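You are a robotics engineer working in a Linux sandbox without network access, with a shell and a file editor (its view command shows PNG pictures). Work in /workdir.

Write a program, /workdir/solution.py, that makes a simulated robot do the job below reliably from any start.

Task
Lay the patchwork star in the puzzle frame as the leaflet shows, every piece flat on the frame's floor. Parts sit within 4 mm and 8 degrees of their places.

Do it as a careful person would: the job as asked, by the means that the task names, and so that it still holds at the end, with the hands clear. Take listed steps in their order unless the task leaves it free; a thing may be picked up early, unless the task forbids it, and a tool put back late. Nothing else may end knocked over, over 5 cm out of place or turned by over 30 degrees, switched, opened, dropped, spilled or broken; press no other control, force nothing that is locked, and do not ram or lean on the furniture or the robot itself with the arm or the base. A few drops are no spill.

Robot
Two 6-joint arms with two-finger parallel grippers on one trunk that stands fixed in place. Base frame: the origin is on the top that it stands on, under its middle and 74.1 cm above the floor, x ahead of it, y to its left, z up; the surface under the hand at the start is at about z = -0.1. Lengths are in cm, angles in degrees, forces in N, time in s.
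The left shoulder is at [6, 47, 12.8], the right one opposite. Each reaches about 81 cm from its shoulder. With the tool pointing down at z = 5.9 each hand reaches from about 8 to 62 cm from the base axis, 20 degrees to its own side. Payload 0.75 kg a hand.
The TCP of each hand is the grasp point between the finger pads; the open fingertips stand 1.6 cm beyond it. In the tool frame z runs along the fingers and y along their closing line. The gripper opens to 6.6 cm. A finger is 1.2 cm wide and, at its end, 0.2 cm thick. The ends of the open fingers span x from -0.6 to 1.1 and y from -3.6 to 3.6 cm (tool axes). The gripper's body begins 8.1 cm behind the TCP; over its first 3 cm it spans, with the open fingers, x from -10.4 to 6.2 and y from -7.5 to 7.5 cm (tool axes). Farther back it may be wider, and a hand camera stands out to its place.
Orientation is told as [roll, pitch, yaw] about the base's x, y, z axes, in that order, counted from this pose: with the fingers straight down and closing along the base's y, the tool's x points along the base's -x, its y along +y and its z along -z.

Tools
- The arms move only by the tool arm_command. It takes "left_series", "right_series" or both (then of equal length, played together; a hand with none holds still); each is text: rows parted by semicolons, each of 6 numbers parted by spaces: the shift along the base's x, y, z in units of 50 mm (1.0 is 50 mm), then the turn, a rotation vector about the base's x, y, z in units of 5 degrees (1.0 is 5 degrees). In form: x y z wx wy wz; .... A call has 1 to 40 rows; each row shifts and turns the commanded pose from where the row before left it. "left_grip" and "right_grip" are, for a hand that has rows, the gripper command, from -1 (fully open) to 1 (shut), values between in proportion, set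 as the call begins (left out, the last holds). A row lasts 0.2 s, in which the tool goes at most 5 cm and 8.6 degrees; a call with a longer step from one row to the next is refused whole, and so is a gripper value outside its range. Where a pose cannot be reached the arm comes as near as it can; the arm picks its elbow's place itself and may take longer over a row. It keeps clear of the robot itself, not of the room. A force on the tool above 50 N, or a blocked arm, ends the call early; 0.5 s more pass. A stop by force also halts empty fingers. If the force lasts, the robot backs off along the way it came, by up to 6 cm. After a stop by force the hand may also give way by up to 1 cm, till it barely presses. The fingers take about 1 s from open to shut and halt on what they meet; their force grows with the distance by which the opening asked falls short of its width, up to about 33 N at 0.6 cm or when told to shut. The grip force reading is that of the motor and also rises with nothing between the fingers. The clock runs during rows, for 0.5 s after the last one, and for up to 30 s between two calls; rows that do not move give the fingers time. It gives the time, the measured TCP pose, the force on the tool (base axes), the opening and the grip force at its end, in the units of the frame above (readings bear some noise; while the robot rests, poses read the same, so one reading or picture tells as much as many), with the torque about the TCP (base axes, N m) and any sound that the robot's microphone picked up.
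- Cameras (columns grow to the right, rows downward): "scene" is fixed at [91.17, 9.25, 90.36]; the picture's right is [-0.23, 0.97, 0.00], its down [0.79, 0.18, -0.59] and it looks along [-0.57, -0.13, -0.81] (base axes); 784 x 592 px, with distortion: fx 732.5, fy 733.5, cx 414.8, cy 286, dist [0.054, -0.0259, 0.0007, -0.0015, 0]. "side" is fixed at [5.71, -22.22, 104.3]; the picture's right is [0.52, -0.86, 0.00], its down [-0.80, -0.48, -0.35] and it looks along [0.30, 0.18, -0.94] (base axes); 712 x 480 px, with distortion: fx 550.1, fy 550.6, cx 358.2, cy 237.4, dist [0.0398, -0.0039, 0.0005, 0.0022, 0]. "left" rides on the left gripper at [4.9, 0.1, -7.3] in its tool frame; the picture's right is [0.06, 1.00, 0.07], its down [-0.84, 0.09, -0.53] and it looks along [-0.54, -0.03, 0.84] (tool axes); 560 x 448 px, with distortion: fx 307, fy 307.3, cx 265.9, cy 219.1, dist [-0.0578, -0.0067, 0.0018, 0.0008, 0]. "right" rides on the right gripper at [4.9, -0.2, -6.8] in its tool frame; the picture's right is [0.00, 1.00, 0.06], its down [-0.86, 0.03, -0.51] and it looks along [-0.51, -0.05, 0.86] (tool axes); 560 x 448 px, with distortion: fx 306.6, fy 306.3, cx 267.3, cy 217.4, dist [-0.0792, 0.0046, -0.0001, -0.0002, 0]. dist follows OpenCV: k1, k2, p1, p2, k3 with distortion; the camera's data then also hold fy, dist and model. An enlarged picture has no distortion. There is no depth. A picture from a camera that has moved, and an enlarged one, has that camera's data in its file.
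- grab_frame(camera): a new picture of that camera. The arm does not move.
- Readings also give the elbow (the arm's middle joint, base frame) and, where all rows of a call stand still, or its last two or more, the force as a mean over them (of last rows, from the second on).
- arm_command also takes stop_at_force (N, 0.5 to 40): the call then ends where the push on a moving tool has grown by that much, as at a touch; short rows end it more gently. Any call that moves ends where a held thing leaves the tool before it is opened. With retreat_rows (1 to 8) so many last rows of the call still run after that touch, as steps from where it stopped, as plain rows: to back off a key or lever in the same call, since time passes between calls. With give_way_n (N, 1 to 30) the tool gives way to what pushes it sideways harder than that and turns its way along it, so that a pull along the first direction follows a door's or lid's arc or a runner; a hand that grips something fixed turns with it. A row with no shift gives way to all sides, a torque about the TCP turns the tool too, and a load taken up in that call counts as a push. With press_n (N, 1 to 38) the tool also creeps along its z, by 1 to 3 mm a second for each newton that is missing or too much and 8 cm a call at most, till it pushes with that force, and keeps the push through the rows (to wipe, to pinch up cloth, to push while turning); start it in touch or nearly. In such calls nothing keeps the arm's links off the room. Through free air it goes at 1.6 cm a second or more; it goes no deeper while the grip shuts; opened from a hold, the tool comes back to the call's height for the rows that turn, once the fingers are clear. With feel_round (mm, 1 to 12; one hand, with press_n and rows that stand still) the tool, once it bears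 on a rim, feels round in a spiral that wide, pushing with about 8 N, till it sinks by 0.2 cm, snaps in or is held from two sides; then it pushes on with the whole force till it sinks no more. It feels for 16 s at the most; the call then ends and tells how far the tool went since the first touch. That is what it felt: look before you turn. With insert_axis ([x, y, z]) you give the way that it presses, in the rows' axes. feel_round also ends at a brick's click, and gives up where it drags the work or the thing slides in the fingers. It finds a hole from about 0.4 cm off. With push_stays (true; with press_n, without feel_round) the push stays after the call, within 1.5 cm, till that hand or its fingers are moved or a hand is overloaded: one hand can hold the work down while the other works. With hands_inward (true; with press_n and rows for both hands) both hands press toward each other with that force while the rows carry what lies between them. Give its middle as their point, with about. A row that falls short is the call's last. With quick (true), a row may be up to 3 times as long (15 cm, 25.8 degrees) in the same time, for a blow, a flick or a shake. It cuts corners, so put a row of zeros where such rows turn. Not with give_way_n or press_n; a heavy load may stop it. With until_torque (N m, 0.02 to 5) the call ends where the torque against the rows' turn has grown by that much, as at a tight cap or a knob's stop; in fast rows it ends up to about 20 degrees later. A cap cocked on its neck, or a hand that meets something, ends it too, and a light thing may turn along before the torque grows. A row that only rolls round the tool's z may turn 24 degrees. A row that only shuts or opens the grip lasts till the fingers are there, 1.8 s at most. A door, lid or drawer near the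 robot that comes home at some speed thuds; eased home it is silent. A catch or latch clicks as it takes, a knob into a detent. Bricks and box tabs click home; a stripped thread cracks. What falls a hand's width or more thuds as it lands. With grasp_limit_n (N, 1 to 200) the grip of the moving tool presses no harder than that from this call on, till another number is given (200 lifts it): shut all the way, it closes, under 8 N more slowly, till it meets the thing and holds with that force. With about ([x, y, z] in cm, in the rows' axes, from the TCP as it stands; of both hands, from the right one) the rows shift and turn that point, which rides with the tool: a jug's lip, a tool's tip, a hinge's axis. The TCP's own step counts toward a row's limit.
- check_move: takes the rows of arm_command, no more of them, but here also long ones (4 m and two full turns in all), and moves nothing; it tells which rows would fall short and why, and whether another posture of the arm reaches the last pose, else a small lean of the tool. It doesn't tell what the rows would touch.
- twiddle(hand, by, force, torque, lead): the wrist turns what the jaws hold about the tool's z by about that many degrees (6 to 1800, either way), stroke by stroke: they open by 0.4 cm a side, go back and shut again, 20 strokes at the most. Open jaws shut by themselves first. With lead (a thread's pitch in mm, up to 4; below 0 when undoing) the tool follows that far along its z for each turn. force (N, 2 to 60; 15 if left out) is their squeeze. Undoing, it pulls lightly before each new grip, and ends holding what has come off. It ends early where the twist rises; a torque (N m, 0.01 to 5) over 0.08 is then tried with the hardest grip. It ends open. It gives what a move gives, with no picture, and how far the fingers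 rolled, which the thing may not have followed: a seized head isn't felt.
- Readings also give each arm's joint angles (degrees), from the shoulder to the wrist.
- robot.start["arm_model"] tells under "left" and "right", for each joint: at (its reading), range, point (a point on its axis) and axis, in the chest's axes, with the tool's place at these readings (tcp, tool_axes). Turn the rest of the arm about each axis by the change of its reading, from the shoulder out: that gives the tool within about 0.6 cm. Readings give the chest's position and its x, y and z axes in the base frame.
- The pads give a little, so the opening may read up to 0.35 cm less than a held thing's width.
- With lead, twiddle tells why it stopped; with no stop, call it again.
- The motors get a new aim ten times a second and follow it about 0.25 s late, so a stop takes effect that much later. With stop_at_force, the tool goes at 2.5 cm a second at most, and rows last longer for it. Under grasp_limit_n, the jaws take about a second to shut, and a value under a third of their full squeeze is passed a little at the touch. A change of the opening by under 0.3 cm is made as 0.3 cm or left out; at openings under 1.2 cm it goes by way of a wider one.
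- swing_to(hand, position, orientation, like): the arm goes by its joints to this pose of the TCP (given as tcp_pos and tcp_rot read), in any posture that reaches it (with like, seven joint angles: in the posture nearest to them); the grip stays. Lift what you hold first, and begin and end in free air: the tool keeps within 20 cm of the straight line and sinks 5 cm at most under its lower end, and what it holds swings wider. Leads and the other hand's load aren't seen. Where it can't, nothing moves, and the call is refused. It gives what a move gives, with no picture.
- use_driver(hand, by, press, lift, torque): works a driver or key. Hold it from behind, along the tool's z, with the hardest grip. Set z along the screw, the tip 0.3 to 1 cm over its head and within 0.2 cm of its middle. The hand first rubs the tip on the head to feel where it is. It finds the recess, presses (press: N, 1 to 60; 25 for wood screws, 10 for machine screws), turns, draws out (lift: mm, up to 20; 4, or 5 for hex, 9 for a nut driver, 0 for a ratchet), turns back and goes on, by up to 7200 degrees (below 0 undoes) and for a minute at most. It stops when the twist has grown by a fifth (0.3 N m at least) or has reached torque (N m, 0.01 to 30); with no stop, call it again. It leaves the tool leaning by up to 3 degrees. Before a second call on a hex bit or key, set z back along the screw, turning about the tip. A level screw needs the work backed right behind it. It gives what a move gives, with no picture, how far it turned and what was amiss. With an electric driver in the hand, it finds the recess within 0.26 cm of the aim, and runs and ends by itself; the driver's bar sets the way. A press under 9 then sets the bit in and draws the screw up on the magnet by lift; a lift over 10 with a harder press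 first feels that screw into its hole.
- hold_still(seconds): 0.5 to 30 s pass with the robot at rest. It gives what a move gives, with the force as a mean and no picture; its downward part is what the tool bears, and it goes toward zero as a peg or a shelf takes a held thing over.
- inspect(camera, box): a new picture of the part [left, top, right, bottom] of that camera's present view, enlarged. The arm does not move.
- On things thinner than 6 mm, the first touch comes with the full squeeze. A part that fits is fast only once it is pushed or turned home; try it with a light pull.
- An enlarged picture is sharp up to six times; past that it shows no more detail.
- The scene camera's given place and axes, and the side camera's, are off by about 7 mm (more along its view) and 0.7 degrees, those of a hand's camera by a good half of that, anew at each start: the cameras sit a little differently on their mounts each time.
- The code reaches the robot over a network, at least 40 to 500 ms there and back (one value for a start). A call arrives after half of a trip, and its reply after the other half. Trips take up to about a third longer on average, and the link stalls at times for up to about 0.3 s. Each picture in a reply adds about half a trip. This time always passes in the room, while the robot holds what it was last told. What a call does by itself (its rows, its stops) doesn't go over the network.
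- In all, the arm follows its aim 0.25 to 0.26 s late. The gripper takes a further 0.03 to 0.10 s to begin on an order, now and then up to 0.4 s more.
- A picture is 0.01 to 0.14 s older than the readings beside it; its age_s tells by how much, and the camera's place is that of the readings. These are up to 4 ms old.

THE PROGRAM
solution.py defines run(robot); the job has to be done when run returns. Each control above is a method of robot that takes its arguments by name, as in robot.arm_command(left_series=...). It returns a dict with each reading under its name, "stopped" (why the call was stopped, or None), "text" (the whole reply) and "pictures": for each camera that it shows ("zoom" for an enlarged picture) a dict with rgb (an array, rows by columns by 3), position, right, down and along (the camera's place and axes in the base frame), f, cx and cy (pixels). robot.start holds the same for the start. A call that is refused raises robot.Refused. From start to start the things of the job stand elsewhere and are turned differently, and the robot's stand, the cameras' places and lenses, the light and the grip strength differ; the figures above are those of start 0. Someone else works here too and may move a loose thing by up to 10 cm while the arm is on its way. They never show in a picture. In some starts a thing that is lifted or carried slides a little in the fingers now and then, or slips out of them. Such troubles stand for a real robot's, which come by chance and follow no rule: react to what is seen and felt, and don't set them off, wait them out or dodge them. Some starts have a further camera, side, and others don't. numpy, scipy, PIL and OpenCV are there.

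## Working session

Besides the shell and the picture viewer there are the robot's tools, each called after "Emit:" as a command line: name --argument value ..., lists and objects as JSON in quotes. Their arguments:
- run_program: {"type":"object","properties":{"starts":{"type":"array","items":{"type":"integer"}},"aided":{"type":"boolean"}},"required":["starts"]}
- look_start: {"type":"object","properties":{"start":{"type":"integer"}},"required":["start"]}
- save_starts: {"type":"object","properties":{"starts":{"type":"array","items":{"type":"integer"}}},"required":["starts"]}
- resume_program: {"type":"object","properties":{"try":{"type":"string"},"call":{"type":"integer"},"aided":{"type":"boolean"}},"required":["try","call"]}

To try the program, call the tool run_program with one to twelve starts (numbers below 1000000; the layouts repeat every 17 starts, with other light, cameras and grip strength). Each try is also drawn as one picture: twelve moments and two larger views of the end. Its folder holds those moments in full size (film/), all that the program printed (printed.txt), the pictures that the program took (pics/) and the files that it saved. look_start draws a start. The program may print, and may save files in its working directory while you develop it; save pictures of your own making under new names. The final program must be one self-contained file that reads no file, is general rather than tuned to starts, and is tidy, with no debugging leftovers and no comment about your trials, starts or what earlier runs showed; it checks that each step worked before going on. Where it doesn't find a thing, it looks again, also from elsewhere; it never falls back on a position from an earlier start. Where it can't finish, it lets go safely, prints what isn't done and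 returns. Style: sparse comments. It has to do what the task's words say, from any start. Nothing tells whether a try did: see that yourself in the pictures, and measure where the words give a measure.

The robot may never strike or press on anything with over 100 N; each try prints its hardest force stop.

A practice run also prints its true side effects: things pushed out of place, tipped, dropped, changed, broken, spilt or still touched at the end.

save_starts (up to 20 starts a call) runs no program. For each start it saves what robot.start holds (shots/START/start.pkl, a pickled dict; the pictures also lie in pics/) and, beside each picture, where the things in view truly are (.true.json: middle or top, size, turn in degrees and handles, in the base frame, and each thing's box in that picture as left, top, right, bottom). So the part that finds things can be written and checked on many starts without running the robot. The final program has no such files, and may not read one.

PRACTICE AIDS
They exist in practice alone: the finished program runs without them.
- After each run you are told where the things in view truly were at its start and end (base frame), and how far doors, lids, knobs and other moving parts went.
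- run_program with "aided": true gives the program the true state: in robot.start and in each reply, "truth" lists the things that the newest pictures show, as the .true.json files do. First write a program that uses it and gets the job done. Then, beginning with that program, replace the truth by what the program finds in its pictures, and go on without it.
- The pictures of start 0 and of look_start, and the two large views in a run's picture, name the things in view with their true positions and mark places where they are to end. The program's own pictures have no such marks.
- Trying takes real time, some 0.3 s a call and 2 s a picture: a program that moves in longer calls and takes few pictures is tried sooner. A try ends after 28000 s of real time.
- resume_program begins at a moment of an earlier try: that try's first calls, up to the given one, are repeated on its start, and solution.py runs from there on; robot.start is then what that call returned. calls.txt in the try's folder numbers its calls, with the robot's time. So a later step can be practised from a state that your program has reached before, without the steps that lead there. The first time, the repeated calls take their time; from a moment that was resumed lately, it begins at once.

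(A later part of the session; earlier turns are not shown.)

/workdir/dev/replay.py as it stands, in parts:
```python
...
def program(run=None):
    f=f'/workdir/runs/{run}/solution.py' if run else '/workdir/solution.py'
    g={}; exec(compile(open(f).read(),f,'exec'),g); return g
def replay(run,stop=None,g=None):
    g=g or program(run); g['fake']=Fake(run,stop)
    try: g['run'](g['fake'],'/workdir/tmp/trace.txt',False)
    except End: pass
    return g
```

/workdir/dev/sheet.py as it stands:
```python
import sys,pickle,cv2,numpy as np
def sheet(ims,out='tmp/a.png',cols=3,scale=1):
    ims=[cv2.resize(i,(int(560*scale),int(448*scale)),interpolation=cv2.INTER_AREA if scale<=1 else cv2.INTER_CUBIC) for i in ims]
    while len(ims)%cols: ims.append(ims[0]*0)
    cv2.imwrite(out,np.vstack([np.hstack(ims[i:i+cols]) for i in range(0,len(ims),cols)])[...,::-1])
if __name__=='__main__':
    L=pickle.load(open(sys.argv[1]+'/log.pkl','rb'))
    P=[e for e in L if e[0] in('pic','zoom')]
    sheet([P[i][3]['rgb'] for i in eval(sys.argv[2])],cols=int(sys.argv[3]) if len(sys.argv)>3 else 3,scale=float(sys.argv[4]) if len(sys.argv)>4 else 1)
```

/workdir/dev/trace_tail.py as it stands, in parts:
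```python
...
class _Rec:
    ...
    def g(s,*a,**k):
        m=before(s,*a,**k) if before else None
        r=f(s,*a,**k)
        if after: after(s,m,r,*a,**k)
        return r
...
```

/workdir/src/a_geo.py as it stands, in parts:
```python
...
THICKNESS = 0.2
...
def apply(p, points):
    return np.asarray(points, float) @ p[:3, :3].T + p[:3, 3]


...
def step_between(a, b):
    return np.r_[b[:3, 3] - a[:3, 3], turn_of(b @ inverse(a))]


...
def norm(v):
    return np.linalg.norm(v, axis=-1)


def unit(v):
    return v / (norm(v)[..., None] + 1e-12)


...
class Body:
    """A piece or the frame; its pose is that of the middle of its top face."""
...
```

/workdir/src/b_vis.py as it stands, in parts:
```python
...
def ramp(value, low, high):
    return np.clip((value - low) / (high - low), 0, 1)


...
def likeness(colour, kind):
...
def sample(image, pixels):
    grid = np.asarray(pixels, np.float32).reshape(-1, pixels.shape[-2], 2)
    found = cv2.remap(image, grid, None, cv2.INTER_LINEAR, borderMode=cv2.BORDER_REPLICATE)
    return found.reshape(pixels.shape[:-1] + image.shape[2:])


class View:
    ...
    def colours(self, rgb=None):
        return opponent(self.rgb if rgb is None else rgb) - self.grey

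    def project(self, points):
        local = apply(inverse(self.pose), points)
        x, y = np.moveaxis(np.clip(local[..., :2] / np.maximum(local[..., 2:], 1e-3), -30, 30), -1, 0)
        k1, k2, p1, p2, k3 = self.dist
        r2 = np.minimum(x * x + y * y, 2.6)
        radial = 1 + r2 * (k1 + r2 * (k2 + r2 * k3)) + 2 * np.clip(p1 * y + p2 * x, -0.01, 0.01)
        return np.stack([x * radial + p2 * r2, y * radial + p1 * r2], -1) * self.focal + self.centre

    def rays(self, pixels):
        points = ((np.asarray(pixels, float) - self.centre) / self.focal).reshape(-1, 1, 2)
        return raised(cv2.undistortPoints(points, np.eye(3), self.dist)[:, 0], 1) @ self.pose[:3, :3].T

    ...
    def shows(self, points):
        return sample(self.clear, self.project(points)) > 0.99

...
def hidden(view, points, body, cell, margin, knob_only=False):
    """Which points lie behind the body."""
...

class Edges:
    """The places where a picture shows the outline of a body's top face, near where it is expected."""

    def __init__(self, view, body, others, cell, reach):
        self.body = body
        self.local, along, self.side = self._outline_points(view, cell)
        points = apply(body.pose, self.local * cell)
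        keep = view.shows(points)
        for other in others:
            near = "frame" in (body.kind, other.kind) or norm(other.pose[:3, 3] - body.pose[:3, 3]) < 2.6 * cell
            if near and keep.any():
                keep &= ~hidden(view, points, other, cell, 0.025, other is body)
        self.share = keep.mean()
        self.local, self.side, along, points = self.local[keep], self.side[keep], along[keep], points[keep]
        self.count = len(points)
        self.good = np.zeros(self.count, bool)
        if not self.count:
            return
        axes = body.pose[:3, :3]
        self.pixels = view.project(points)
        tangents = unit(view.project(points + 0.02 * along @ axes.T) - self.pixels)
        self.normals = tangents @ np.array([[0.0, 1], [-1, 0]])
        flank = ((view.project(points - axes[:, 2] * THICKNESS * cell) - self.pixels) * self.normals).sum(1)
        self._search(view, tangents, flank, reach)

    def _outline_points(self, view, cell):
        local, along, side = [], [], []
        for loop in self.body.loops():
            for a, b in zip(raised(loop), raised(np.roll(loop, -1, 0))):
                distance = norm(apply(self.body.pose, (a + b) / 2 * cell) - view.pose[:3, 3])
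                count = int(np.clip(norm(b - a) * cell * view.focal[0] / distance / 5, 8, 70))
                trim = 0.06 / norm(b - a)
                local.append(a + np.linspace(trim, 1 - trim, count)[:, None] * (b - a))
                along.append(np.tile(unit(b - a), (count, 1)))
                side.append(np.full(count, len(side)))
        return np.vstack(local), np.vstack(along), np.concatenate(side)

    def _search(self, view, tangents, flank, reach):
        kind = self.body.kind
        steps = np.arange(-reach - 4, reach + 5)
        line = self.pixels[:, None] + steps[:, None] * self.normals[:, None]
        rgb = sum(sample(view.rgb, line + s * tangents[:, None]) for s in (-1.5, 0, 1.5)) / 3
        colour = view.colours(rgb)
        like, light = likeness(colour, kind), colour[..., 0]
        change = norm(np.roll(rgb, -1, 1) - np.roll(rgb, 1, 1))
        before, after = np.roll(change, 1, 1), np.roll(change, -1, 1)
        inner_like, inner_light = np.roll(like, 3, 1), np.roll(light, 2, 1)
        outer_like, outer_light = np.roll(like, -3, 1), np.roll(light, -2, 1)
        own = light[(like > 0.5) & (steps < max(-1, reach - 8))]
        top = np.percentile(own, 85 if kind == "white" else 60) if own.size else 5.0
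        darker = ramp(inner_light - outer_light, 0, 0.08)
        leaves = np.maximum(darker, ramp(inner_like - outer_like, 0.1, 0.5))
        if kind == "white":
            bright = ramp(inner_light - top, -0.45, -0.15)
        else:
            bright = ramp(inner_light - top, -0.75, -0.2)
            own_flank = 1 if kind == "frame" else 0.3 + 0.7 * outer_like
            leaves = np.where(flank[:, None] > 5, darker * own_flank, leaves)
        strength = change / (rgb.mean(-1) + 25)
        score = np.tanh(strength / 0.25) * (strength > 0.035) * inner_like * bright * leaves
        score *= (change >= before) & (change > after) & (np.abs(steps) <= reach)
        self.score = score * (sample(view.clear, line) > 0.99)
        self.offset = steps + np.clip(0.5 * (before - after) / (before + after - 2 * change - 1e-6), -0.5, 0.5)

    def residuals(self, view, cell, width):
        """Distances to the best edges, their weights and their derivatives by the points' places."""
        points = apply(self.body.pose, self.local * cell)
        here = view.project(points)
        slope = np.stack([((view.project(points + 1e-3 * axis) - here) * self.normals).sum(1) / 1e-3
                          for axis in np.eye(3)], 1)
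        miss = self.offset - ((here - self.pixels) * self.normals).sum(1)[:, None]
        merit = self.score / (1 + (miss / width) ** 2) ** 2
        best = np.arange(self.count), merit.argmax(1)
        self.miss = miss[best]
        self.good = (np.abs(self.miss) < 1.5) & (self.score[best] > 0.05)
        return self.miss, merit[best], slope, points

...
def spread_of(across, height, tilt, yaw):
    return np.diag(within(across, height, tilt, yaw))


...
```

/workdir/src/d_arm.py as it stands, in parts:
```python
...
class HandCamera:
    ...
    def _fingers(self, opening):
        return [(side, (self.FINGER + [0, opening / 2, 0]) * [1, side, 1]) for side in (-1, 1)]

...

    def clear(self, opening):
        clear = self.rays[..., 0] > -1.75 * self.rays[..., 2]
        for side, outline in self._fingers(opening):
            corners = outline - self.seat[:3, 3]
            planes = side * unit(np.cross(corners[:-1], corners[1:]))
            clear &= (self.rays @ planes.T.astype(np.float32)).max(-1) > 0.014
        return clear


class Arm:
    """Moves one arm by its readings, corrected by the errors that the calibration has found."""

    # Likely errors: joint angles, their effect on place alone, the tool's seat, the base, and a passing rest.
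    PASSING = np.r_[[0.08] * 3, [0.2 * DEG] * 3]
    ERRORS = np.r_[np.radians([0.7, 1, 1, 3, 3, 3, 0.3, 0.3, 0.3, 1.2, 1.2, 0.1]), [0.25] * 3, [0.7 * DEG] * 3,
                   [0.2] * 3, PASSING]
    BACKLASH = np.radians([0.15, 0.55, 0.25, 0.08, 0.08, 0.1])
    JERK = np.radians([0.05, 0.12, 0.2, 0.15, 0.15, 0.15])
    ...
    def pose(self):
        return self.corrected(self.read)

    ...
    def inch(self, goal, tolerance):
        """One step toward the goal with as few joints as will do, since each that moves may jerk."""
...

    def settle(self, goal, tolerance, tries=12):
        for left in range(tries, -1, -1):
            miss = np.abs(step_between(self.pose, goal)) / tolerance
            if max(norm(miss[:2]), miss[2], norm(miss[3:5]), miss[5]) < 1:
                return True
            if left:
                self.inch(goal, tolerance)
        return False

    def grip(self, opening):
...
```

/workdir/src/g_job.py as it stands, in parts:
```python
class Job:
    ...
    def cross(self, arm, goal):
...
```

View /workdir/tmp/a.png

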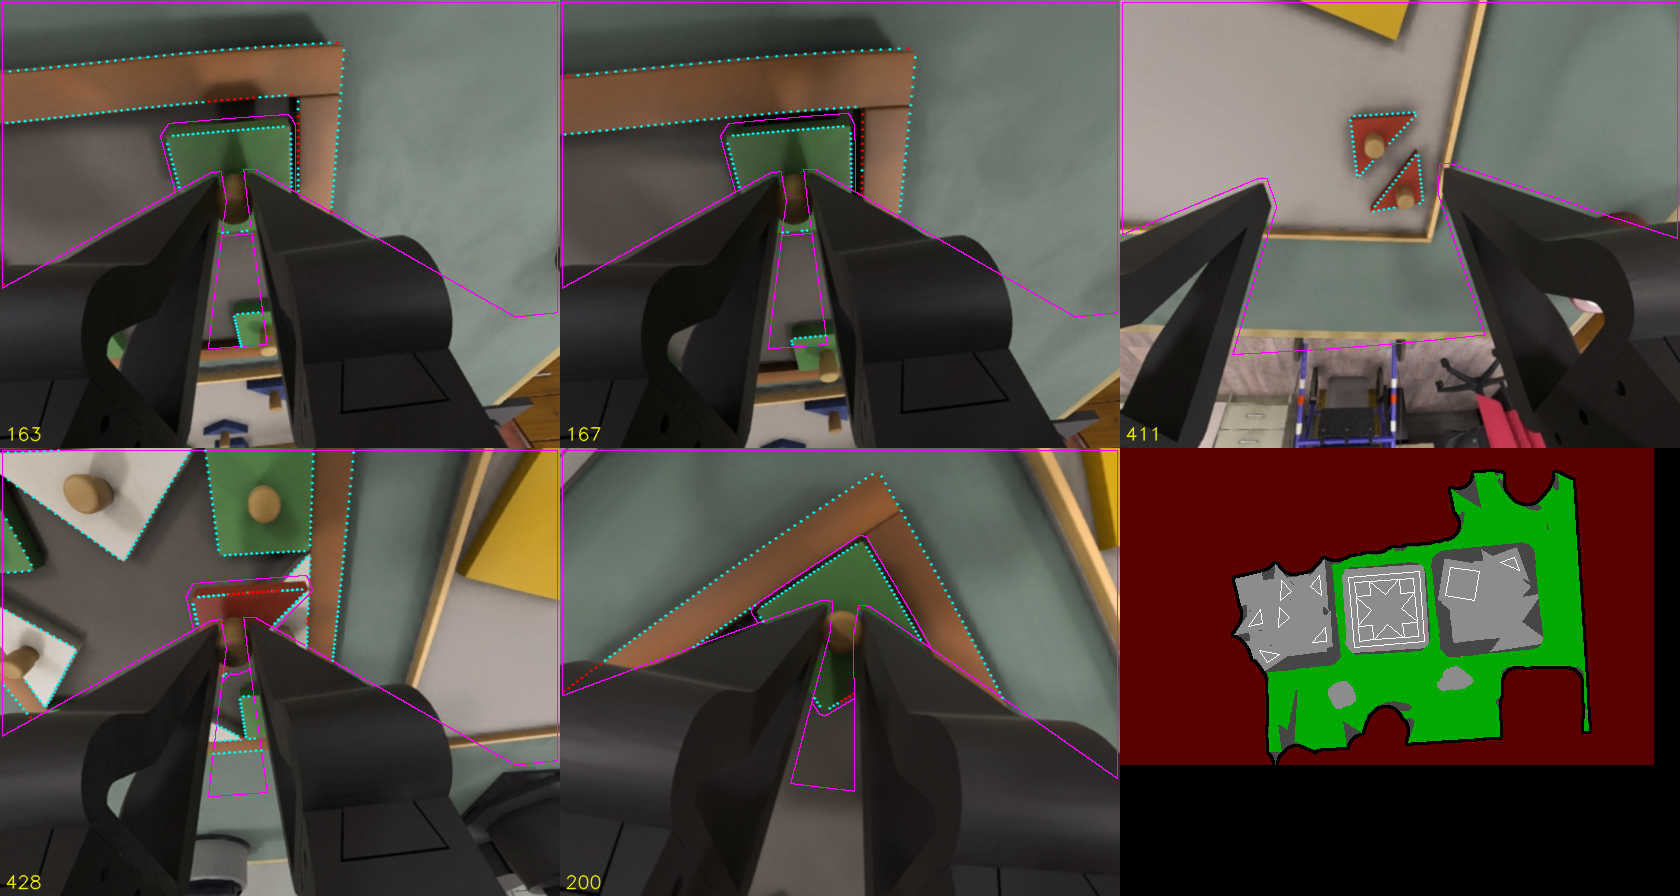

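```bash
cd /workdir && python - <<'EOF'
s=open('src/b_vis.py').read()
a=s.index('class Edges:'); b=s.index('    def _outline_points')
s=s[:a]+'''class Edges:
    """The places where a picture shows the outline of a body's top face, near where it is expected."""

    def __init__(self, view, body, others, cell, reach):
        self.body = body
        self.local, along, self.side = self._outline_points(view, cell)
        axes, points = body.pose[:3, :3], apply(body.pose, self.local * cell)
        both = np.r_[points, points - axes[:, 2] * THICKNESS * cell]
        visible = view.shows(both)
        for other in others:
            near = "frame" in (body.kind, other.kind) or norm(other.pose[:3, 3] - body.pose[:3, 3]) < 2.6 * cell
            if near and visible.any():
                visible &= ~hidden(view, both, other, cell, 0.025, other is body)
        keep, foot_shows = visible.reshape(2, -1)
        self.share = keep.mean()
        self.local, self.side, along, points = self.local[keep], self.side[keep], along[keep], points[keep]
        self.count = len(points)
        self.good = np.zeros(self.count, bool)
        if not self.count:
            return
        self.pixels = view.project(points)
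        tangents = unit(view.project(points + 0.02 * along @ axes.T) - self.pixels)
        self.normals = tangents @ np.array([[0.0, 1], [-1, 0]])
        flank = ((view.project(both[len(keep):][keep]) - self.pixels) * self.normals).sum(1)
        self._search(view, tangents, np.clip(flank, 0, 25)[:, None], foot_shows[keep, None], reach)

'''+s[b:]
a=s.index('    def _search'); b=s.index('    def residuals')
s=s[:a]+'''    def _search(self, view, tangents, flank, foot_shows, reach):
        """Scores each step of colour across the outline, as the face's edge and as the foot of its flank."""
        kind = self.body.kind
        steps = np.arange(-reach - 4, reach + 5 + int(flank.max()))
        line = self.pixels[:, None] + steps[:, None] * self.normals[:, None]
        rgb = sum(sample(view.rgb, line + s * tangents[:, None]) for s in (-1.5, 0, 1.5)) / 3
        colour = view.colours(rgb)
        like, light = likeness(colour, kind), colour[..., 0]
        change = norm(np.roll(rgb, -1, 1) - np.roll(rgb, 1, 1))
        before, after = np.roll(change, 1, 1), np.roll(change, -1, 1)
        inner_like, inner_light = np.roll(like, 3, 1), np.roll(light, 2, 1)
        outer_like, outer_light = np.roll(like, -3, 1), np.roll(light, -2, 1)
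        strength = change / (rgb.mean(-1) + 25)
        peak = (change >= before) & (change > after) & (strength > 0.035) & (sample(view.clear, line) > 0.99)
        place = steps + np.clip(0.5 * (before - after) / (before + after - 2 * change - 1e-6), -0.5, 0.5)
        own = light[(like > 0.5) & (steps < max(-1, reach - 8))]
        shade = (np.percentile(own, 85 if kind == "white" else 60) if own.size else 5.0) - inner_light
        bright = ramp(shade, 0.55, 0.15) if kind == "white" else ramp(shade, 0.9, 0.2)
        darker, ends = ramp(inner_light - outer_light, 0, 0.08), ramp(inner_like - outer_like, 0.1, 0.5)
        wide = flank > 5
        if kind == "frame":
            top, foot = np.where(wide, darker, np.maximum(darker, ends)), 0 * ends
        else:
            goes_on = darker if kind == "white" else 0.3 * darker + outer_like * (0.25 + 0.45 * darker)
            top = np.where(wide & foot_shows, goes_on, np.maximum(darker, ends * ((flank < 1) | ~foot_shows)))
            foot = ends * foot_shows * np.where(wide, 0.6, 1 - darker)
        self.offset = np.c_[place, place - flank]
        self.score = np.c_[top * bright, foot] * np.tile(np.tanh(strength / 0.25) * peak * inner_like, 2)
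        self.score *= np.abs(self.offset) <= reach + 0.5

'''+s[b:]
open('src/b_vis.py','w').write(s)
s=open('src/d_arm.py').read()
a=s.index('    def clear(self'); b=s.index('class Arm')
s=s[:a]+'''    def clear(self, opening):
        clear = self.rays[..., 0] > -2.2 * self.rays[..., 2]
        for side, outline in self._fingers(opening):
            corners = np.r_[outline[:1] + [0, side, 0], outline] - self.seat[:3, 3]
            planes = side * unit(np.cross(corners[:-1], corners[1:]))
            beyond = self.rays @ planes.T.astype(np.float32) > 0.014
            clear &= beyond[..., -1] | beyond[..., 0] & beyond[..., 1:].any(-1)
        return clear


'''+s[b:]
s=s.replace('''            miss = np.abs(step_between(self.pose, goal)) / tolerance
            if max(norm(miss[:2]), miss[2], norm(miss[3:5]), miss[5]) < 1:
                return True
            if left:
                self.inch(goal, tolerance)
        return False
''','''            amiss = self.amiss(goal, tolerance)
            if not amiss.any():
                return True
            if left:
                self.inch(goal, np.where(amiss, 0.6, 1) * tolerance)
        return False
''').replace('''    def settle(self''','''    def amiss(self, goal, tolerance):
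        miss = np.abs(step_between(self.pose, goal)) / tolerance
        return np.repeat([norm(miss[:2]), miss[2], norm(miss[3:5]), miss[5]], [2, 1, 2, 1]) > 1

    def settle(self''')
open('src/d_arm.py','w').write(s)
EOF
cd dev && cat > bias.py <<'EOF'
import sys; from replay import *
import load as N
run=sys.argv[1]; g=program(run); old=g['fit']; rows=[]
def fit(view,spreads,others,cell,reach,*a,**k):
    r=old(view,spreads,others,cell,reach,*a,**k)
    if next(iter(spreads)).kind=='frame':
        v=N.copy(view); B={N.Body(b.kind,b.pose):s for b,s in spreads.items()}
        E=N.fit(v,B,[],cell,(4,),N.spread_of(.3,.3,.5,.5),v.pose[:3,3])[0]
        for b,e in E.items():
            if e.count:
                P=N.apply(b.pose,e.local*cell); d=N.norm(P-v.pose[:3,3]); fl=((v.project(P-N.UP*.2*cell)-v.project(P))*e.normals).sum(1)
                rows.extend((b.kind+('in' if s>3 else ''),x,m,f) for s,x,m,ok,f in zip(e.side,d,e.miss,e.good,fl) if ok)
    return r
g['fit']=fit; replay(run,None,g)
for k in sorted({r[0] for r in rows}):
    A=np.array([r[1:] for r in rows if r[0]==k])
    print(k,[[('%.2f'%A[m,1].mean(),int(m.sum())) if m.any() else None for m in [(A[:,0]>lo)&(A[:,0]<hi)&(A[:,2]*sg>0) for sg in(-1,1)]] for lo,hi in((0,14),(14,22),(22,60))])
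EOF
python bias.py 015_start4
```

```text
CRASH Trouble('the piece is not where it was')
frame [[('-0.11', 534), ('0.26', 140)], [('-0.04', 1596), ('0.09', 146)], [('-0.04', 1423), ('-0.12', 210)]]
framein [[('0.24', 196), ('-0.15', 213)], [('0.10', 160), ('-0.12', 713)], [('-0.08', 301), ('-0.08', 954)]]
green [[('-0.02', 522), ('-0.02', 198)], [('-0.11', 968), ('-0.06', 557)], [('-0.02', 198), ('-0.07', 81)]]
red [[('-0.09', 25), ('-0.03', 33)], [('-0.14', 110), ('-0.07', 75)], [None, None]]
white [[('-0.02', 135), ('-0.02', 149)], [('-0.10', 541), ('-0.03', 439)], [('0.03', 66), ('0.03', 98)]]
```

```bash
cd /workdir && wc -l src/*.py dev/* && cat src/a_geo.py src/b_vis.py
```

```text
    191 src/a_geo.py
    224 src/b_vis.py
    151 src/c_find.py
    266 src/d_arm.py
    151 src/e_scene.py
    112 src/f_plan.py
    209 src/g_job.py
      0 dev/__pycache__
     11 dev/an1.py
     20 dev/an2.py
     12 dev/an3.py
     36 dev/an4.py
     13 dev/an5.py
      5 dev/an6.py
     11 dev/an7.py
     30 dev/base.py
     17 dev/bias.py
     12 dev/build.sh
     46 dev/colors.py
     53 dev/fing.py
     31 dev/hooks.py
     29 dev/kin.py
     24 dev/load.py
     24 dev/montage.py
     28 dev/replay.py
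      9 dev/sheet.py
     30 dev/show.py
     51 dev/trace_tail.py
   1796 totalwc: dev/__pycache__: Is a directory
```

```bash
cd /workdir && cat src/c_find.py src/d_arm.py
```

```text
class Grid:
    """A level raster over part of the table."""

    def __init__(self, low, high, step):
        self.low, self.step = np.array(low), step
        self.points = np.stack(np.meshgrid(*[np.arange(a, b, step) for a, b in zip(low, high)], indexing="ij"), -1)

    def at(self, field, points):
        index = np.rint((points[..., :2] - self.low) / self.step).astype(np.int32)
        return field[np.clip(index[..., 0], 0, field.shape[0] - 1), np.clip(index[..., 1], 0, field.shape[1] - 1)]

    def redraw(self, view, z):
        """The view's colours on the raster at this height, and where it shows them."""
        points = np.dstack([self.points, np.full(self.points.shape[:2], z)])
        seen = view.shows(points) & (view.slant(points) < 52 * DEG)
        return view.colours(sample(view.rgb, view.project(points))), seen

    def matches(self, centres, yaws, patterns, least, apart, most):
        """The best places and yaws for weighted patterns of points, each looked up in its own field."""
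        if not len(centres):
            return []
        scores = np.array([sum(self.at(field, centres[:, None] + points @ about("z", yaw)[:2, :2].T).mean(1)
                               for field, points in patterns) for yaw in yaws])
        best, found = scores.max(0), []
        while best.max() > least and len(found) < most:
            index = best.argmax()
            found.append((best[index], *centres[index], yaws[scores[:, index].argmax()]))
            best[norm(centres - centres[index]) < apart] = least
        return found


def grid_under(view, z, step):
    eye = view.pose[:3, 3]
    return Grid(eye[:2] - 1.3 * (eye[2] - z), eye[:2] + 1.3 * (eye[2] - z), step)


def frame_guesses(view, z, cell, scales):
    """Likely poses of the frame, best first."""
    grid = grid_under(view, z, 0.3)
    colour, seen = grid.redraw(view, z)
    wood = cv2.GaussianBlur(((likeness(colour, "frame") - 0.3) * seen).astype(np.float32), (0, 0), 1)
    centres = grid.points[::3, ::3][ndimage.maximum_filter(seen, 41)[::3, ::3]]
    found = []
    for scale in scales:
        wall, inside, outside = (rim_points(square(half), 0, 9, 0.05) * cell * scale for half in (2.22, 1.75, 2.75))
        patterns = (wood, wall), (-0.4 * np.maximum(wood, 0), inside), (-0.6 * np.maximum(wood, 0), outside)
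        found += grid.matches(centres, np.radians(np.arange(0, 90, 5)), patterns, 0.1, cell, 3)
    return [flat(x, y, z, yaw) for _, x, y, yaw in sorted(found, reverse=True)[:4]]


def piece_guesses(view, z, cell, kinds):
    """Likely kinds and poses of pieces whose top faces are near this height."""
    grid = grid_under(view, z, 0.17)
    colour, seen = grid.redraw(view, z - THICKNESS * cell / 2)
    knob = 0.6 * likeness(colour, "knob")
    for kind in kinds:
        like = (likeness(colour, kind) * seen).astype(np.float32)
        if kind == "white":
            around = cv2.blur(like * colour[..., 0], (65, 65)) / (cv2.blur(like, (65, 65)) + 1e-4)
            like *= ramp(colour[..., 0] - around, -0.02, 0.14)
        body = Body(kind, None)
        outline = body.outline * cell
        dense = cv2.blur(like, (int(0.7 * cell / grid.step),) * 2) > 0.25
        inner = np.r_[rim_points(outline * 0.8, 0, 6, 0.05), rim_points(outline * 0.5, 0, 3, 0.15)]
        patterns = (np.where(seen, np.maximum(like, knob), 0.4), inner), (-0.7 * like, rim_points(outline, 0.5, 6, 0.05))
        for _, x, y, yaw in grid.matches(grid.points[::2, ::2][dense[::2, ::2]], np.arange(0, body.period, 9 * DEG),
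                                         patterns, 0.4, 0.5 * norm(outline).max(), COUNTS[kind] + 3):
            yield kind, flat(x, y, z, yaw)


def looks_right(view, edges, cell):
    """Whether outline, face and knob of a fitted piece all show in the picture."""
    body = edges.body
    if edges.share < 0.55 or edges.support() < 0.7 or edges.sides_found() < 3:
        return False
    for kind, points in ((body.kind, raised(rim_points(body.outline * 0.75, 0, 8))),
                         ("knob", raised(circle(KNOB_RADIUS / 2), KNOB_HEIGHT * 0.85))):
        points = apply(body.pose, points * cell)
        points = points[view.shows(points)]
        if not len(points) or likeness(view.colours(sample(view.rgb, view.project(points))), kind).mean() < 0.4:
            return False
    return True


class Room:
    """Where the table is bare, and how deep any other place lies in what may stand tall."""

    HEIGHT = 29

    def __init__(self):
        self.grid = Grid((-10, -80), (85, 80), 0.3)
        self.table = np.zeros(self.grid.points.shape[:2], bool)
        self.low = self.table.copy()
        self.depth = np.maximum(np.abs(self.grid.points[..., 0] - 30) - 22, -10)

    def near(self, body, cell, margin):
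        normals, offsets = sides(body.footprint(cell))
        return (self.grid.points @ normals.T - offsets).max(-1) < margin

    def add(self, views, z, frame, pieces, cell):
        """Takes the even areas that touch the frame for the table, and those round the pieces for low as well."""
        by_frame = self.near(frame, cell, 4) & ~self.near(frame, cell, 1.5)
        by_any = np.any([self.near(body, cell, 2) for body in [frame, *pieces]], 0)
        areas = []
        for view in views:
            colour, seen = self.grid.redraw(view, z)
            slope = norm(np.concatenate(np.gradient(cv2.GaussianBlur(colour, (0, 0), 1) * [1, 2, 2], axis=(0, 1)), -1))
            labels = ndimage.label(ndimage.binary_erosion(seen & (slope < 0.035), iterations=2))[0]
            areas += [labels == label for label in np.flatnonzero(np.bincount(labels.ravel()) > 60)[1:]]
        self.low |= by_any
        for _ in range(4):
            for area in areas:
                if (area & (self.table | by_frame)).sum() > 80:
                    self.table |= area
                if (area & (self.table | self.low)).sum() > 40:
                    self.low |= area
        grown = ndimage.distance_transform_edt(~self.low) * self.grid.step < 5
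        inward = ndimage.distance_transform_edt(grown) - ndimage.distance_transform_edt(~grown)
        self.depth = 4 - inward * self.grid.step

    def intrusion(self, points):
        return np.where(points[..., 2] < self.HEIGHT, self.grid.at(self.depth, points), -10).max(-1)

    def bare_spots(self, bodies, cell, radius):
        bare = self.table & ~np.any([self.near(body, cell, 1) for body in bodies], 0)
        return self.grid.points[::10, ::10][ndimage.distance_transform_edt(bare)[::10, ::10] * self.grid.step > radius]


def read_leaflet(view):
    """The slots of the star that the leaflet's drawings show, or None if none can be made out."""
    tints = {"green": (-0.1, -0.3, 0.3), "white": (0.4, 0, 0), "red": (-0.1, 0.5, 0.2), "blue": (-0.15, -0.15, -0.4),
             "yellow": (0.1, 0.2, 0.7)}
    choices = star("red", "blue"), star("blue", "red")
    points = np.vstack([apply(slot.place, raised(OUTLINES[slot.kind] * 0.5))[:, :2] for slot in choices[0]])
    expected = np.array([[tints[slot.kind] for slot in slots for _ in OUTLINES[slot.kind]] for slots in choices])
    expected = unit((expected - expected.mean(1, keepdims=True)).reshape(2, -1))
    colour = (view.colours() * [0.5, 1, 1]).astype(np.float32)
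    turned = np.vstack([scale * points @ about("z", np.radians(np.arange(0, 90, 3)))[:, :2, :2] for scale in (0.95, 1.05)])
    best = np.zeros(2)
    for level in (0.2, 0.3, 0.45, 0.6, 0.8):
        yellow = ndimage.binary_opening((colour[..., 2] - np.abs(colour[..., 1] - 0.15)) * view.clear > level, iterations=2)
        for contour in cv2.findContours(yellow.astype(np.uint8), cv2.RETR_EXTERNAL, cv2.CHAIN_APPROX_NONE)[0]:
            m = cv2.moments(contour)
            if m["m00"] < 150:
                continue
            stretch = np.linalg.cholesky(np.array([[m["mu20"], m["mu11"]], [m["mu11"], m["mu02"]]]) * 3 / m["m00"])
            found = sample(colour, turned * [1, -1] @ stretch.T + np.array([m["m10"], m["m01"]]) / m["m00"])
            best = np.maximum(best, (unit((found - found.mean(1, keepdims=True)).reshape(len(found), -1)) @ expected.T).max(0))
    return choices[best.argmax()] if best.max() > 0.75 and np.ptp(best) > 0.15 else None


def tool_axes(yaw, lean=0.0):
    """Fingers down, closing across the yaw direction and leaning along it."""
    return about("z", yaw) @ about("y", -lean) @ TOOL_DOWN


def eased(count):
    return (1 - np.cos(np.linspace(0, np.pi, count + 1)[1:])) / 2


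class Chain:
    """Closed-form kinematics of waist, shoulder, elbow and a three-axis wrist."""

    JOINTS = [0, 1, 3, 4, 5, 6]
    COMFORT = np.radians([[-150, 150], [-90, 66], [32, 180], [-60, 60], [25, 120], [-165, 165]])

    def __init__(self, model, chest):
        at = np.radians(model["at"])[self.JOINTS]
        points, axes = np.array(model["point"])[self.JOINTS], np.array(model["axis"])[self.JOINTS]
        tool = Rotation.from_matrix(np.array(model["tool_axes"]).T).as_matrix()
        upper, fore = points[2] - points[1], points[4] - points[2]
        heading = np.arctan2(-axes[1, 0], axes[1, 1])
        dips = [np.arctan2(-link[2], link @ about("z", heading)[:, 0]) for link in (upper, fore)]
        limits = np.radians(model["range"])[self.JOINTS]
        self.low = np.maximum(limits[:, 0] + 5 * DEG, self.COMFORT[:, 0])
        self.high = np.minimum(limits[:, 1] - 5 * DEG, self.COMFORT[:, 1])
        self.shoulder = points[1] + chest
        self.links = norm(upper), norm(fore)
        self.hand = tool.T @ (model["tcp"] - points[4])
        self.signs = np.sign([axes[0, 2], 1, 1, axes[3] @ fore, 1, axes[5] @ tool[:, 2]])
        self.zero = np.r_[[heading, dips[0], dips[1] - dips[0]] - (self.signs * at)[:3], 0, 0, 0]
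        self.flange = np.eye(3)
        self.flange = self.forward(at)[:3, :3].T @ tool

    def hinges(self, joints):
        """The axis of each joint, a point on it, and the tool's pose."""
        axes, points, point, turned = [], [], self.shoulder, np.eye(3)
        for axis, angle, length in zip("zyyxyx", self.signs * joints + self.zero, (0, *self.links, 0, 0, 0)):
            axes.append(turned[:, "xyz".index(axis)])
            points.append(point)
            turned = turned @ about(axis, angle)
            point = point + turned[:, 0] * length
        turned = turned @ self.flange
        return np.array(axes), np.array(points), pose(point + turned @ self.hand, turned)

    def forward(self, joints):
        return self.hinges(joints)[2]

    def wrist(self, tool):
        return tool[..., :3, 3] - tool[..., :3, :3] @ self.hand - self.shoulder

    def joints(self, tool):
        x, y, z = np.moveaxis(self.wrist(tool), -1, 0)
        a, b = self.links
        bend = np.arccos(np.clip((x * x + y * y + z * z - a * a - b * b) / (2 * a * b), -1, 1))
        heading = np.arctan2(y, x)
        dip = np.arctan2(-z, np.hypot(x, y)) - np.arctan2(b * np.sin(bend), a + b * np.cos(bend))
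        r = about("y", -dip - bend) @ about("z", -heading) @ tool[..., :3, :3] @ self.flange.T
        angles = np.stack([heading, dip, bend, np.arctan2(r[..., 1, 0], -r[..., 2, 0]),
                           np.arccos(np.clip(r[..., 0, 0], -1, 1)), np.arctan2(r[..., 0, 1], r[..., 0, 2])], -1)
        return wrap((angles - self.zero) * self.signs)

    def strain(self, tool):
        """Zero in easy postures, about one at a joint's limit and infinite beyond it."""
        joints = self.joints(tool)
        room = np.minimum(joints - self.low, self.high - joints)
        return np.where(room < 0, np.inf, ramp(room, 20 * DEG, 0) ** 2).sum(-1)

    def arc(self, start, end, pace=3.0):
        """Tool poses that swing the wrist round the shoulder, keeping a held piece level."""
        ends = []
        for tool in (start, end):
            wrist = self.wrist(tool)
            heading, yaw = np.arctan2(wrist[1], wrist[0]), yaw_of(tool[:3, :3] @ TOOL_DOWN)
            roll = -self.signs[5] * self.joints(tool)[5]
            tilt = turn_of(about("z", -yaw) @ tool[:3, :3] @ TOOL_DOWN)
            ends.append(np.r_[heading, norm(wrist[:2]), wrist[2], heading + roll + wrap(yaw - heading - roll), tilt])
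        change = ends[1] - ends[0]
        length = norm(change[:3] * [max(ends[0][1], ends[1][1]), 1, 1]) + 20 * norm(change[4:]) + 8 * abs(change[3])
        count = int(np.pi / 2 * max(length / pace, norm(change[3:]) / (2.3 * DEG * pace))) + 3
        path = []
        for heading, radius, height, yaw, *tilt in ends[0] + eased(count)[:, None] * change:
            axes = about("z", yaw) @ turn(tilt) @ TOOL_DOWN
            path.append(pose(self.shoulder + about("z", heading) @ [radius, 0, height] + axes @ self.hand, axes))


class HandCamera:
    """A hand camera's seat on the tool, its white balance and the part of its picture that the fingers hide."""

    # A finger's silhouette in the tool's axes, with y counted outward from its pad.
    FINGER = np.array([[1.46, 1.41, -1.5], [0.8, 0.15, 1.6], [0.8, 0, 1.6], [-0.21, 0, 1.6], [-1.3, 0.26, -2.0]])

    def __init__(self, pictures, readings, opening):
        views = [View(picture) for picture in pictures]
        seats = [inverse(reading) @ view.pose for reading, view in zip(readings, views)]
        self.told_seat = stepped(seats[0], np.mean([step_between(seats[0], seat) for seat in seats], 0))
        for view in views:
            view.pose = self.told_seat
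        shift = np.zeros(3)
        for span, count, width in ((0.9, 19, 3.0), (0.16, 17, 1.2)):
            trials = shift + np.stack(np.meshgrid(*[np.linspace(-span, span, count)] * 3), -1).reshape(-1, 3)
            shift = trials[np.argmax(self._contrast(views, opening, trials, width) - 0.02 * norm(trials) ** 2)]
        self.seat = shifted(self.told_seat, shift)
        self.grey = self._grey(views)
        rows, columns = views[0].clear.shape
        pixels = np.stack(np.meshgrid(np.arange(columns), np.arange(rows)), -1).reshape(-1, 2)
        self.rays = unit(views[0].rays(pixels)).reshape(rows, columns, 3).astype(np.float32)

    def _fingers(self, opening):
        return [(side, (self.FINGER + [0, opening / 2, 0]) * [1, side, 1]) for side in (-1, 1)]

    def _contrast(self, views, opening, shifts, width):
        """How much darker the pictures are inside the fingers' outline than outside, for each shift of the seat."""
        lights, contrasts = [np.log(view.rgb.max(-1) + 15) for view in views], []
        for side, outline in self._fingers(opening):
            for a, b, count in zip(outline, outline[1:], (12, 3, 7, 12)):
                points = a + np.linspace(0.12, 0.88, count)[:, None] * (b - a) - shifts[:, None]
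                pixels = views[0].project(points)
                along = unit(views[0].project(points + 0.01 * (b - a)) - pixels)
                out = side * width * along @ np.array([[0.0, 1], [-1, 0]])
                steps = np.tanh([(sample(light, pixels + out) - sample(light, pixels - out)) / 0.6 for light in lights])
                contrasts.append(np.maximum(steps, -0.5 * steps).mean(0))
        return np.hstack(contrasts).mean(1)

    @staticmethod
    def _grey(views):
        colours = np.vstack([view.colours(cv2.blur(view.rgb, (4, 4))[::4, ::4]).reshape(-1, 3) for view in views])
        tints, grey = colours[colours[:, 0] > 4, 1:], np.array([0.07, 0.1])
        for _ in range(30):
            grey = np.average(tints, 0, np.exp(-norm((tints - grey) / [0.03, 0.06]) ** 2 / 2) + 1e-12)
        return np.r_[0, grey]

    def clear(self, opening):
        clear = self.rays[..., 0] > -2.2 * self.rays[..., 2]
        for side, outline in self._fingers(opening):
            corners = np.r_[outline[:1] + [0, side, 0], outline] - self.seat[:3, 3]
            planes = side * unit(np.cross(corners[:-1], corners[1:]))
            beyond = self.rays @ planes.T.astype(np.float32) > 0.014
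            clear &= beyond[..., -1] | beyond[..., 0] & beyond[..., 1:].any(-1)
        return clear


class Arm:
    """Moves one arm by its readings, corrected by the errors that the calibration has found."""

    # Likely errors: joint angles, their effect on place alone, the tool's seat, the base, and a passing rest.
    PASSING = np.r_[[0.08] * 3, [0.2 * DEG] * 3]
    ERRORS = np.r_[np.radians([0.7, 1, 1, 3, 3, 3, 0.3, 0.3, 0.3, 1.2, 1.2, 0.1]), [0.25] * 3, [0.7 * DEG] * 3,
                   [0.2] * 3, PASSING]
    BACKLASH = np.radians([0.15, 0.55, 0.25, 0.08, 0.08, 0.1])
    JERK = np.radians([0.05, 0.12, 0.2, 0.15, 0.15, 0.15])
    OPEN = 6.6

    def __init__(self, robot, side):
        self.robot, self.side = robot, side
        self.chain = Chain(robot.start["arm_model"][side], np.array(robot.start["chest position"]))
        self.errors = np.zeros(len(self.ERRORS))
        self.play = np.zeros(6)
        self._note(robot.start)
        self.camera = HandCamera([robot.start["pictures"][side]], [self.read], self.opening)
        self.aim = pose(self.read[:3, 3], TOOL_DOWN)

    def _note(self, reply):
        angles = Rotation.from_euler("xyz", reply[self.side + "_tcp_rot"], degrees=True)
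        self.read = pose(reply[self.side + "_tcp_pos"], angles.as_matrix() @ TOOL_DOWN)
        self.opening = reply[self.side + "_opening"]

    def effects(self, read):
        """How each error shifts and turns the tool."""
        axes, points, _ = self.chain.hinges(self.chain.joints(read))
        levers, none = np.cross(axes, read[:3, 3] - points).T, np.zeros((3, 6))
        seat = np.kron(np.eye(2), read[:3, :3])
        return np.hstack([np.block([[levers, levers], [axes.T, none]]), seat, np.eye(6, 3), np.eye(6)])

    def corrected(self, read):
        return stepped(read, self.effects(read) @ self.errors)

    @property
    def pose(self):
        return self.corrected(self.read)

    def reading_at(self, goal):
        read = goal
        for _ in range(4):
            read = stepped(goal, -self.effects(read) @ self.errors)
        return read

    def _command(self, rows, **options):
        series = ";".join(" ".join(f"{value:.5f}" for value in row / np.repeat([5, 5 * DEG], 3)) for row in rows)
        reply = self.robot.arm_command(**{self.side + "_series": series}, **options)
        self._note(reply)
        return reply["stopped"]

    def follow(self, changes):
        """Turns the joints row by row, taking up the play of those that move and slackening the others."""
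        joints, aims = self.chain.joints(self.aim), [self.aim]
        for change in changes:
            play = np.clip(self.play + change / (0.1 * DEG), -1, 1) * (change != 0)
            joints, self.play = joints + change + self.BACKLASH * (play - self.play), play
            last = aims[-1]
            step = step_between(last, self.chain.forward(joints))
            parts = int(max(norm(step[:3]) / 4.8, norm(step[3:]) / (8.3 * DEG))) + 1
            aims += [stepped(last, step * (part + 1) / parts) for part in range(parts)]
        for first in range(0, len(aims) - 1, 40):
            chunk = aims[first:first + 41]
            stopped = self._command([step_between(a, b) for a, b in zip(chunk, chunk[1:])])
            self.aim = self.read if stopped else chunk[-1]
            if stopped:
                raise Trouble(f"the {self.side} arm was stopped: {stopped}")

    def trace(self, path):
        self.follow(wrap(np.diff(self.chain.joints(np.array([self.read, *path])), axis=0)))

    def swing(self, goal, pace=3.0):
        self.trace(self.chain.arc(self.read, self.reading_at(goal), pace))

    def glide(self, goal, pace=0.6):
        step = step_between(self.read, self.reading_at(goal))
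        count = int(np.pi / 2 * max(norm(step[:3]), 15 * norm(step[3:])) / pace) + 2
        self.trace([stepped(self.read, share * step) for share in eased(count)])

    def inch(self, goal, tolerance):
        """One step toward the goal with as few joints as will do, since each that moves may jerk."""
        miss = step_between(self.pose, goal) / tolerance
        effects = self.effects(self.read)[:, :6] * self.chain.signs / tolerance[:, None]
        options = []
        for used in list(product((0, 1), repeat=6))[1:]:
            part = effects * used
            change = np.linalg.solve(part.T @ part + np.eye(6) / (3 * DEG) ** 2, part.T @ miss)
            options.append((norm(miss - part @ change) ** 2 + ((part * self.JERK) ** 2).sum(), change))
        change = min(options, key=itemgetter(0))[1]
        count = int(np.abs(change).max() / (0.5 * DEG)) + 2
        self.follow([change / count] * count)

    def amiss(self, goal, tolerance):
        miss = np.abs(step_between(self.pose, goal)) / tolerance
        return np.repeat([norm(miss[:2]), miss[2], norm(miss[3:5]), miss[5]], [2, 1, 2, 1]) > 1

    def settle(self, goal, tolerance, tries=12):
        for left in range(tries, -1, -1):
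            amiss = self.amiss(goal, tolerance)
            if not amiss.any():
                return True
            if left:
                self.inch(goal, np.where(amiss, 0.6, 1) * tolerance)
        return False

    def grip(self, opening):
        self._command(np.zeros((7, 6)), **{self.side + "_grip": 1 - 2 * opening / self.OPEN})

    def picture(self):
        return self.robot.grab_frame(camera=self.side)["pictures"][self.side]

    def view_of(self, picture):
        view = View(picture, self.camera.grey)
        view.read = view.pose @ inverse(self.camera.told_seat)
        view.pose = self.corrected(view.read) @ self.camera.seat
        view.clear *= self.camera.clear(self.opening)
        return view

    def look(self):
        view = self.view_of(self.picture())
        self.read = view.read
        return view
```

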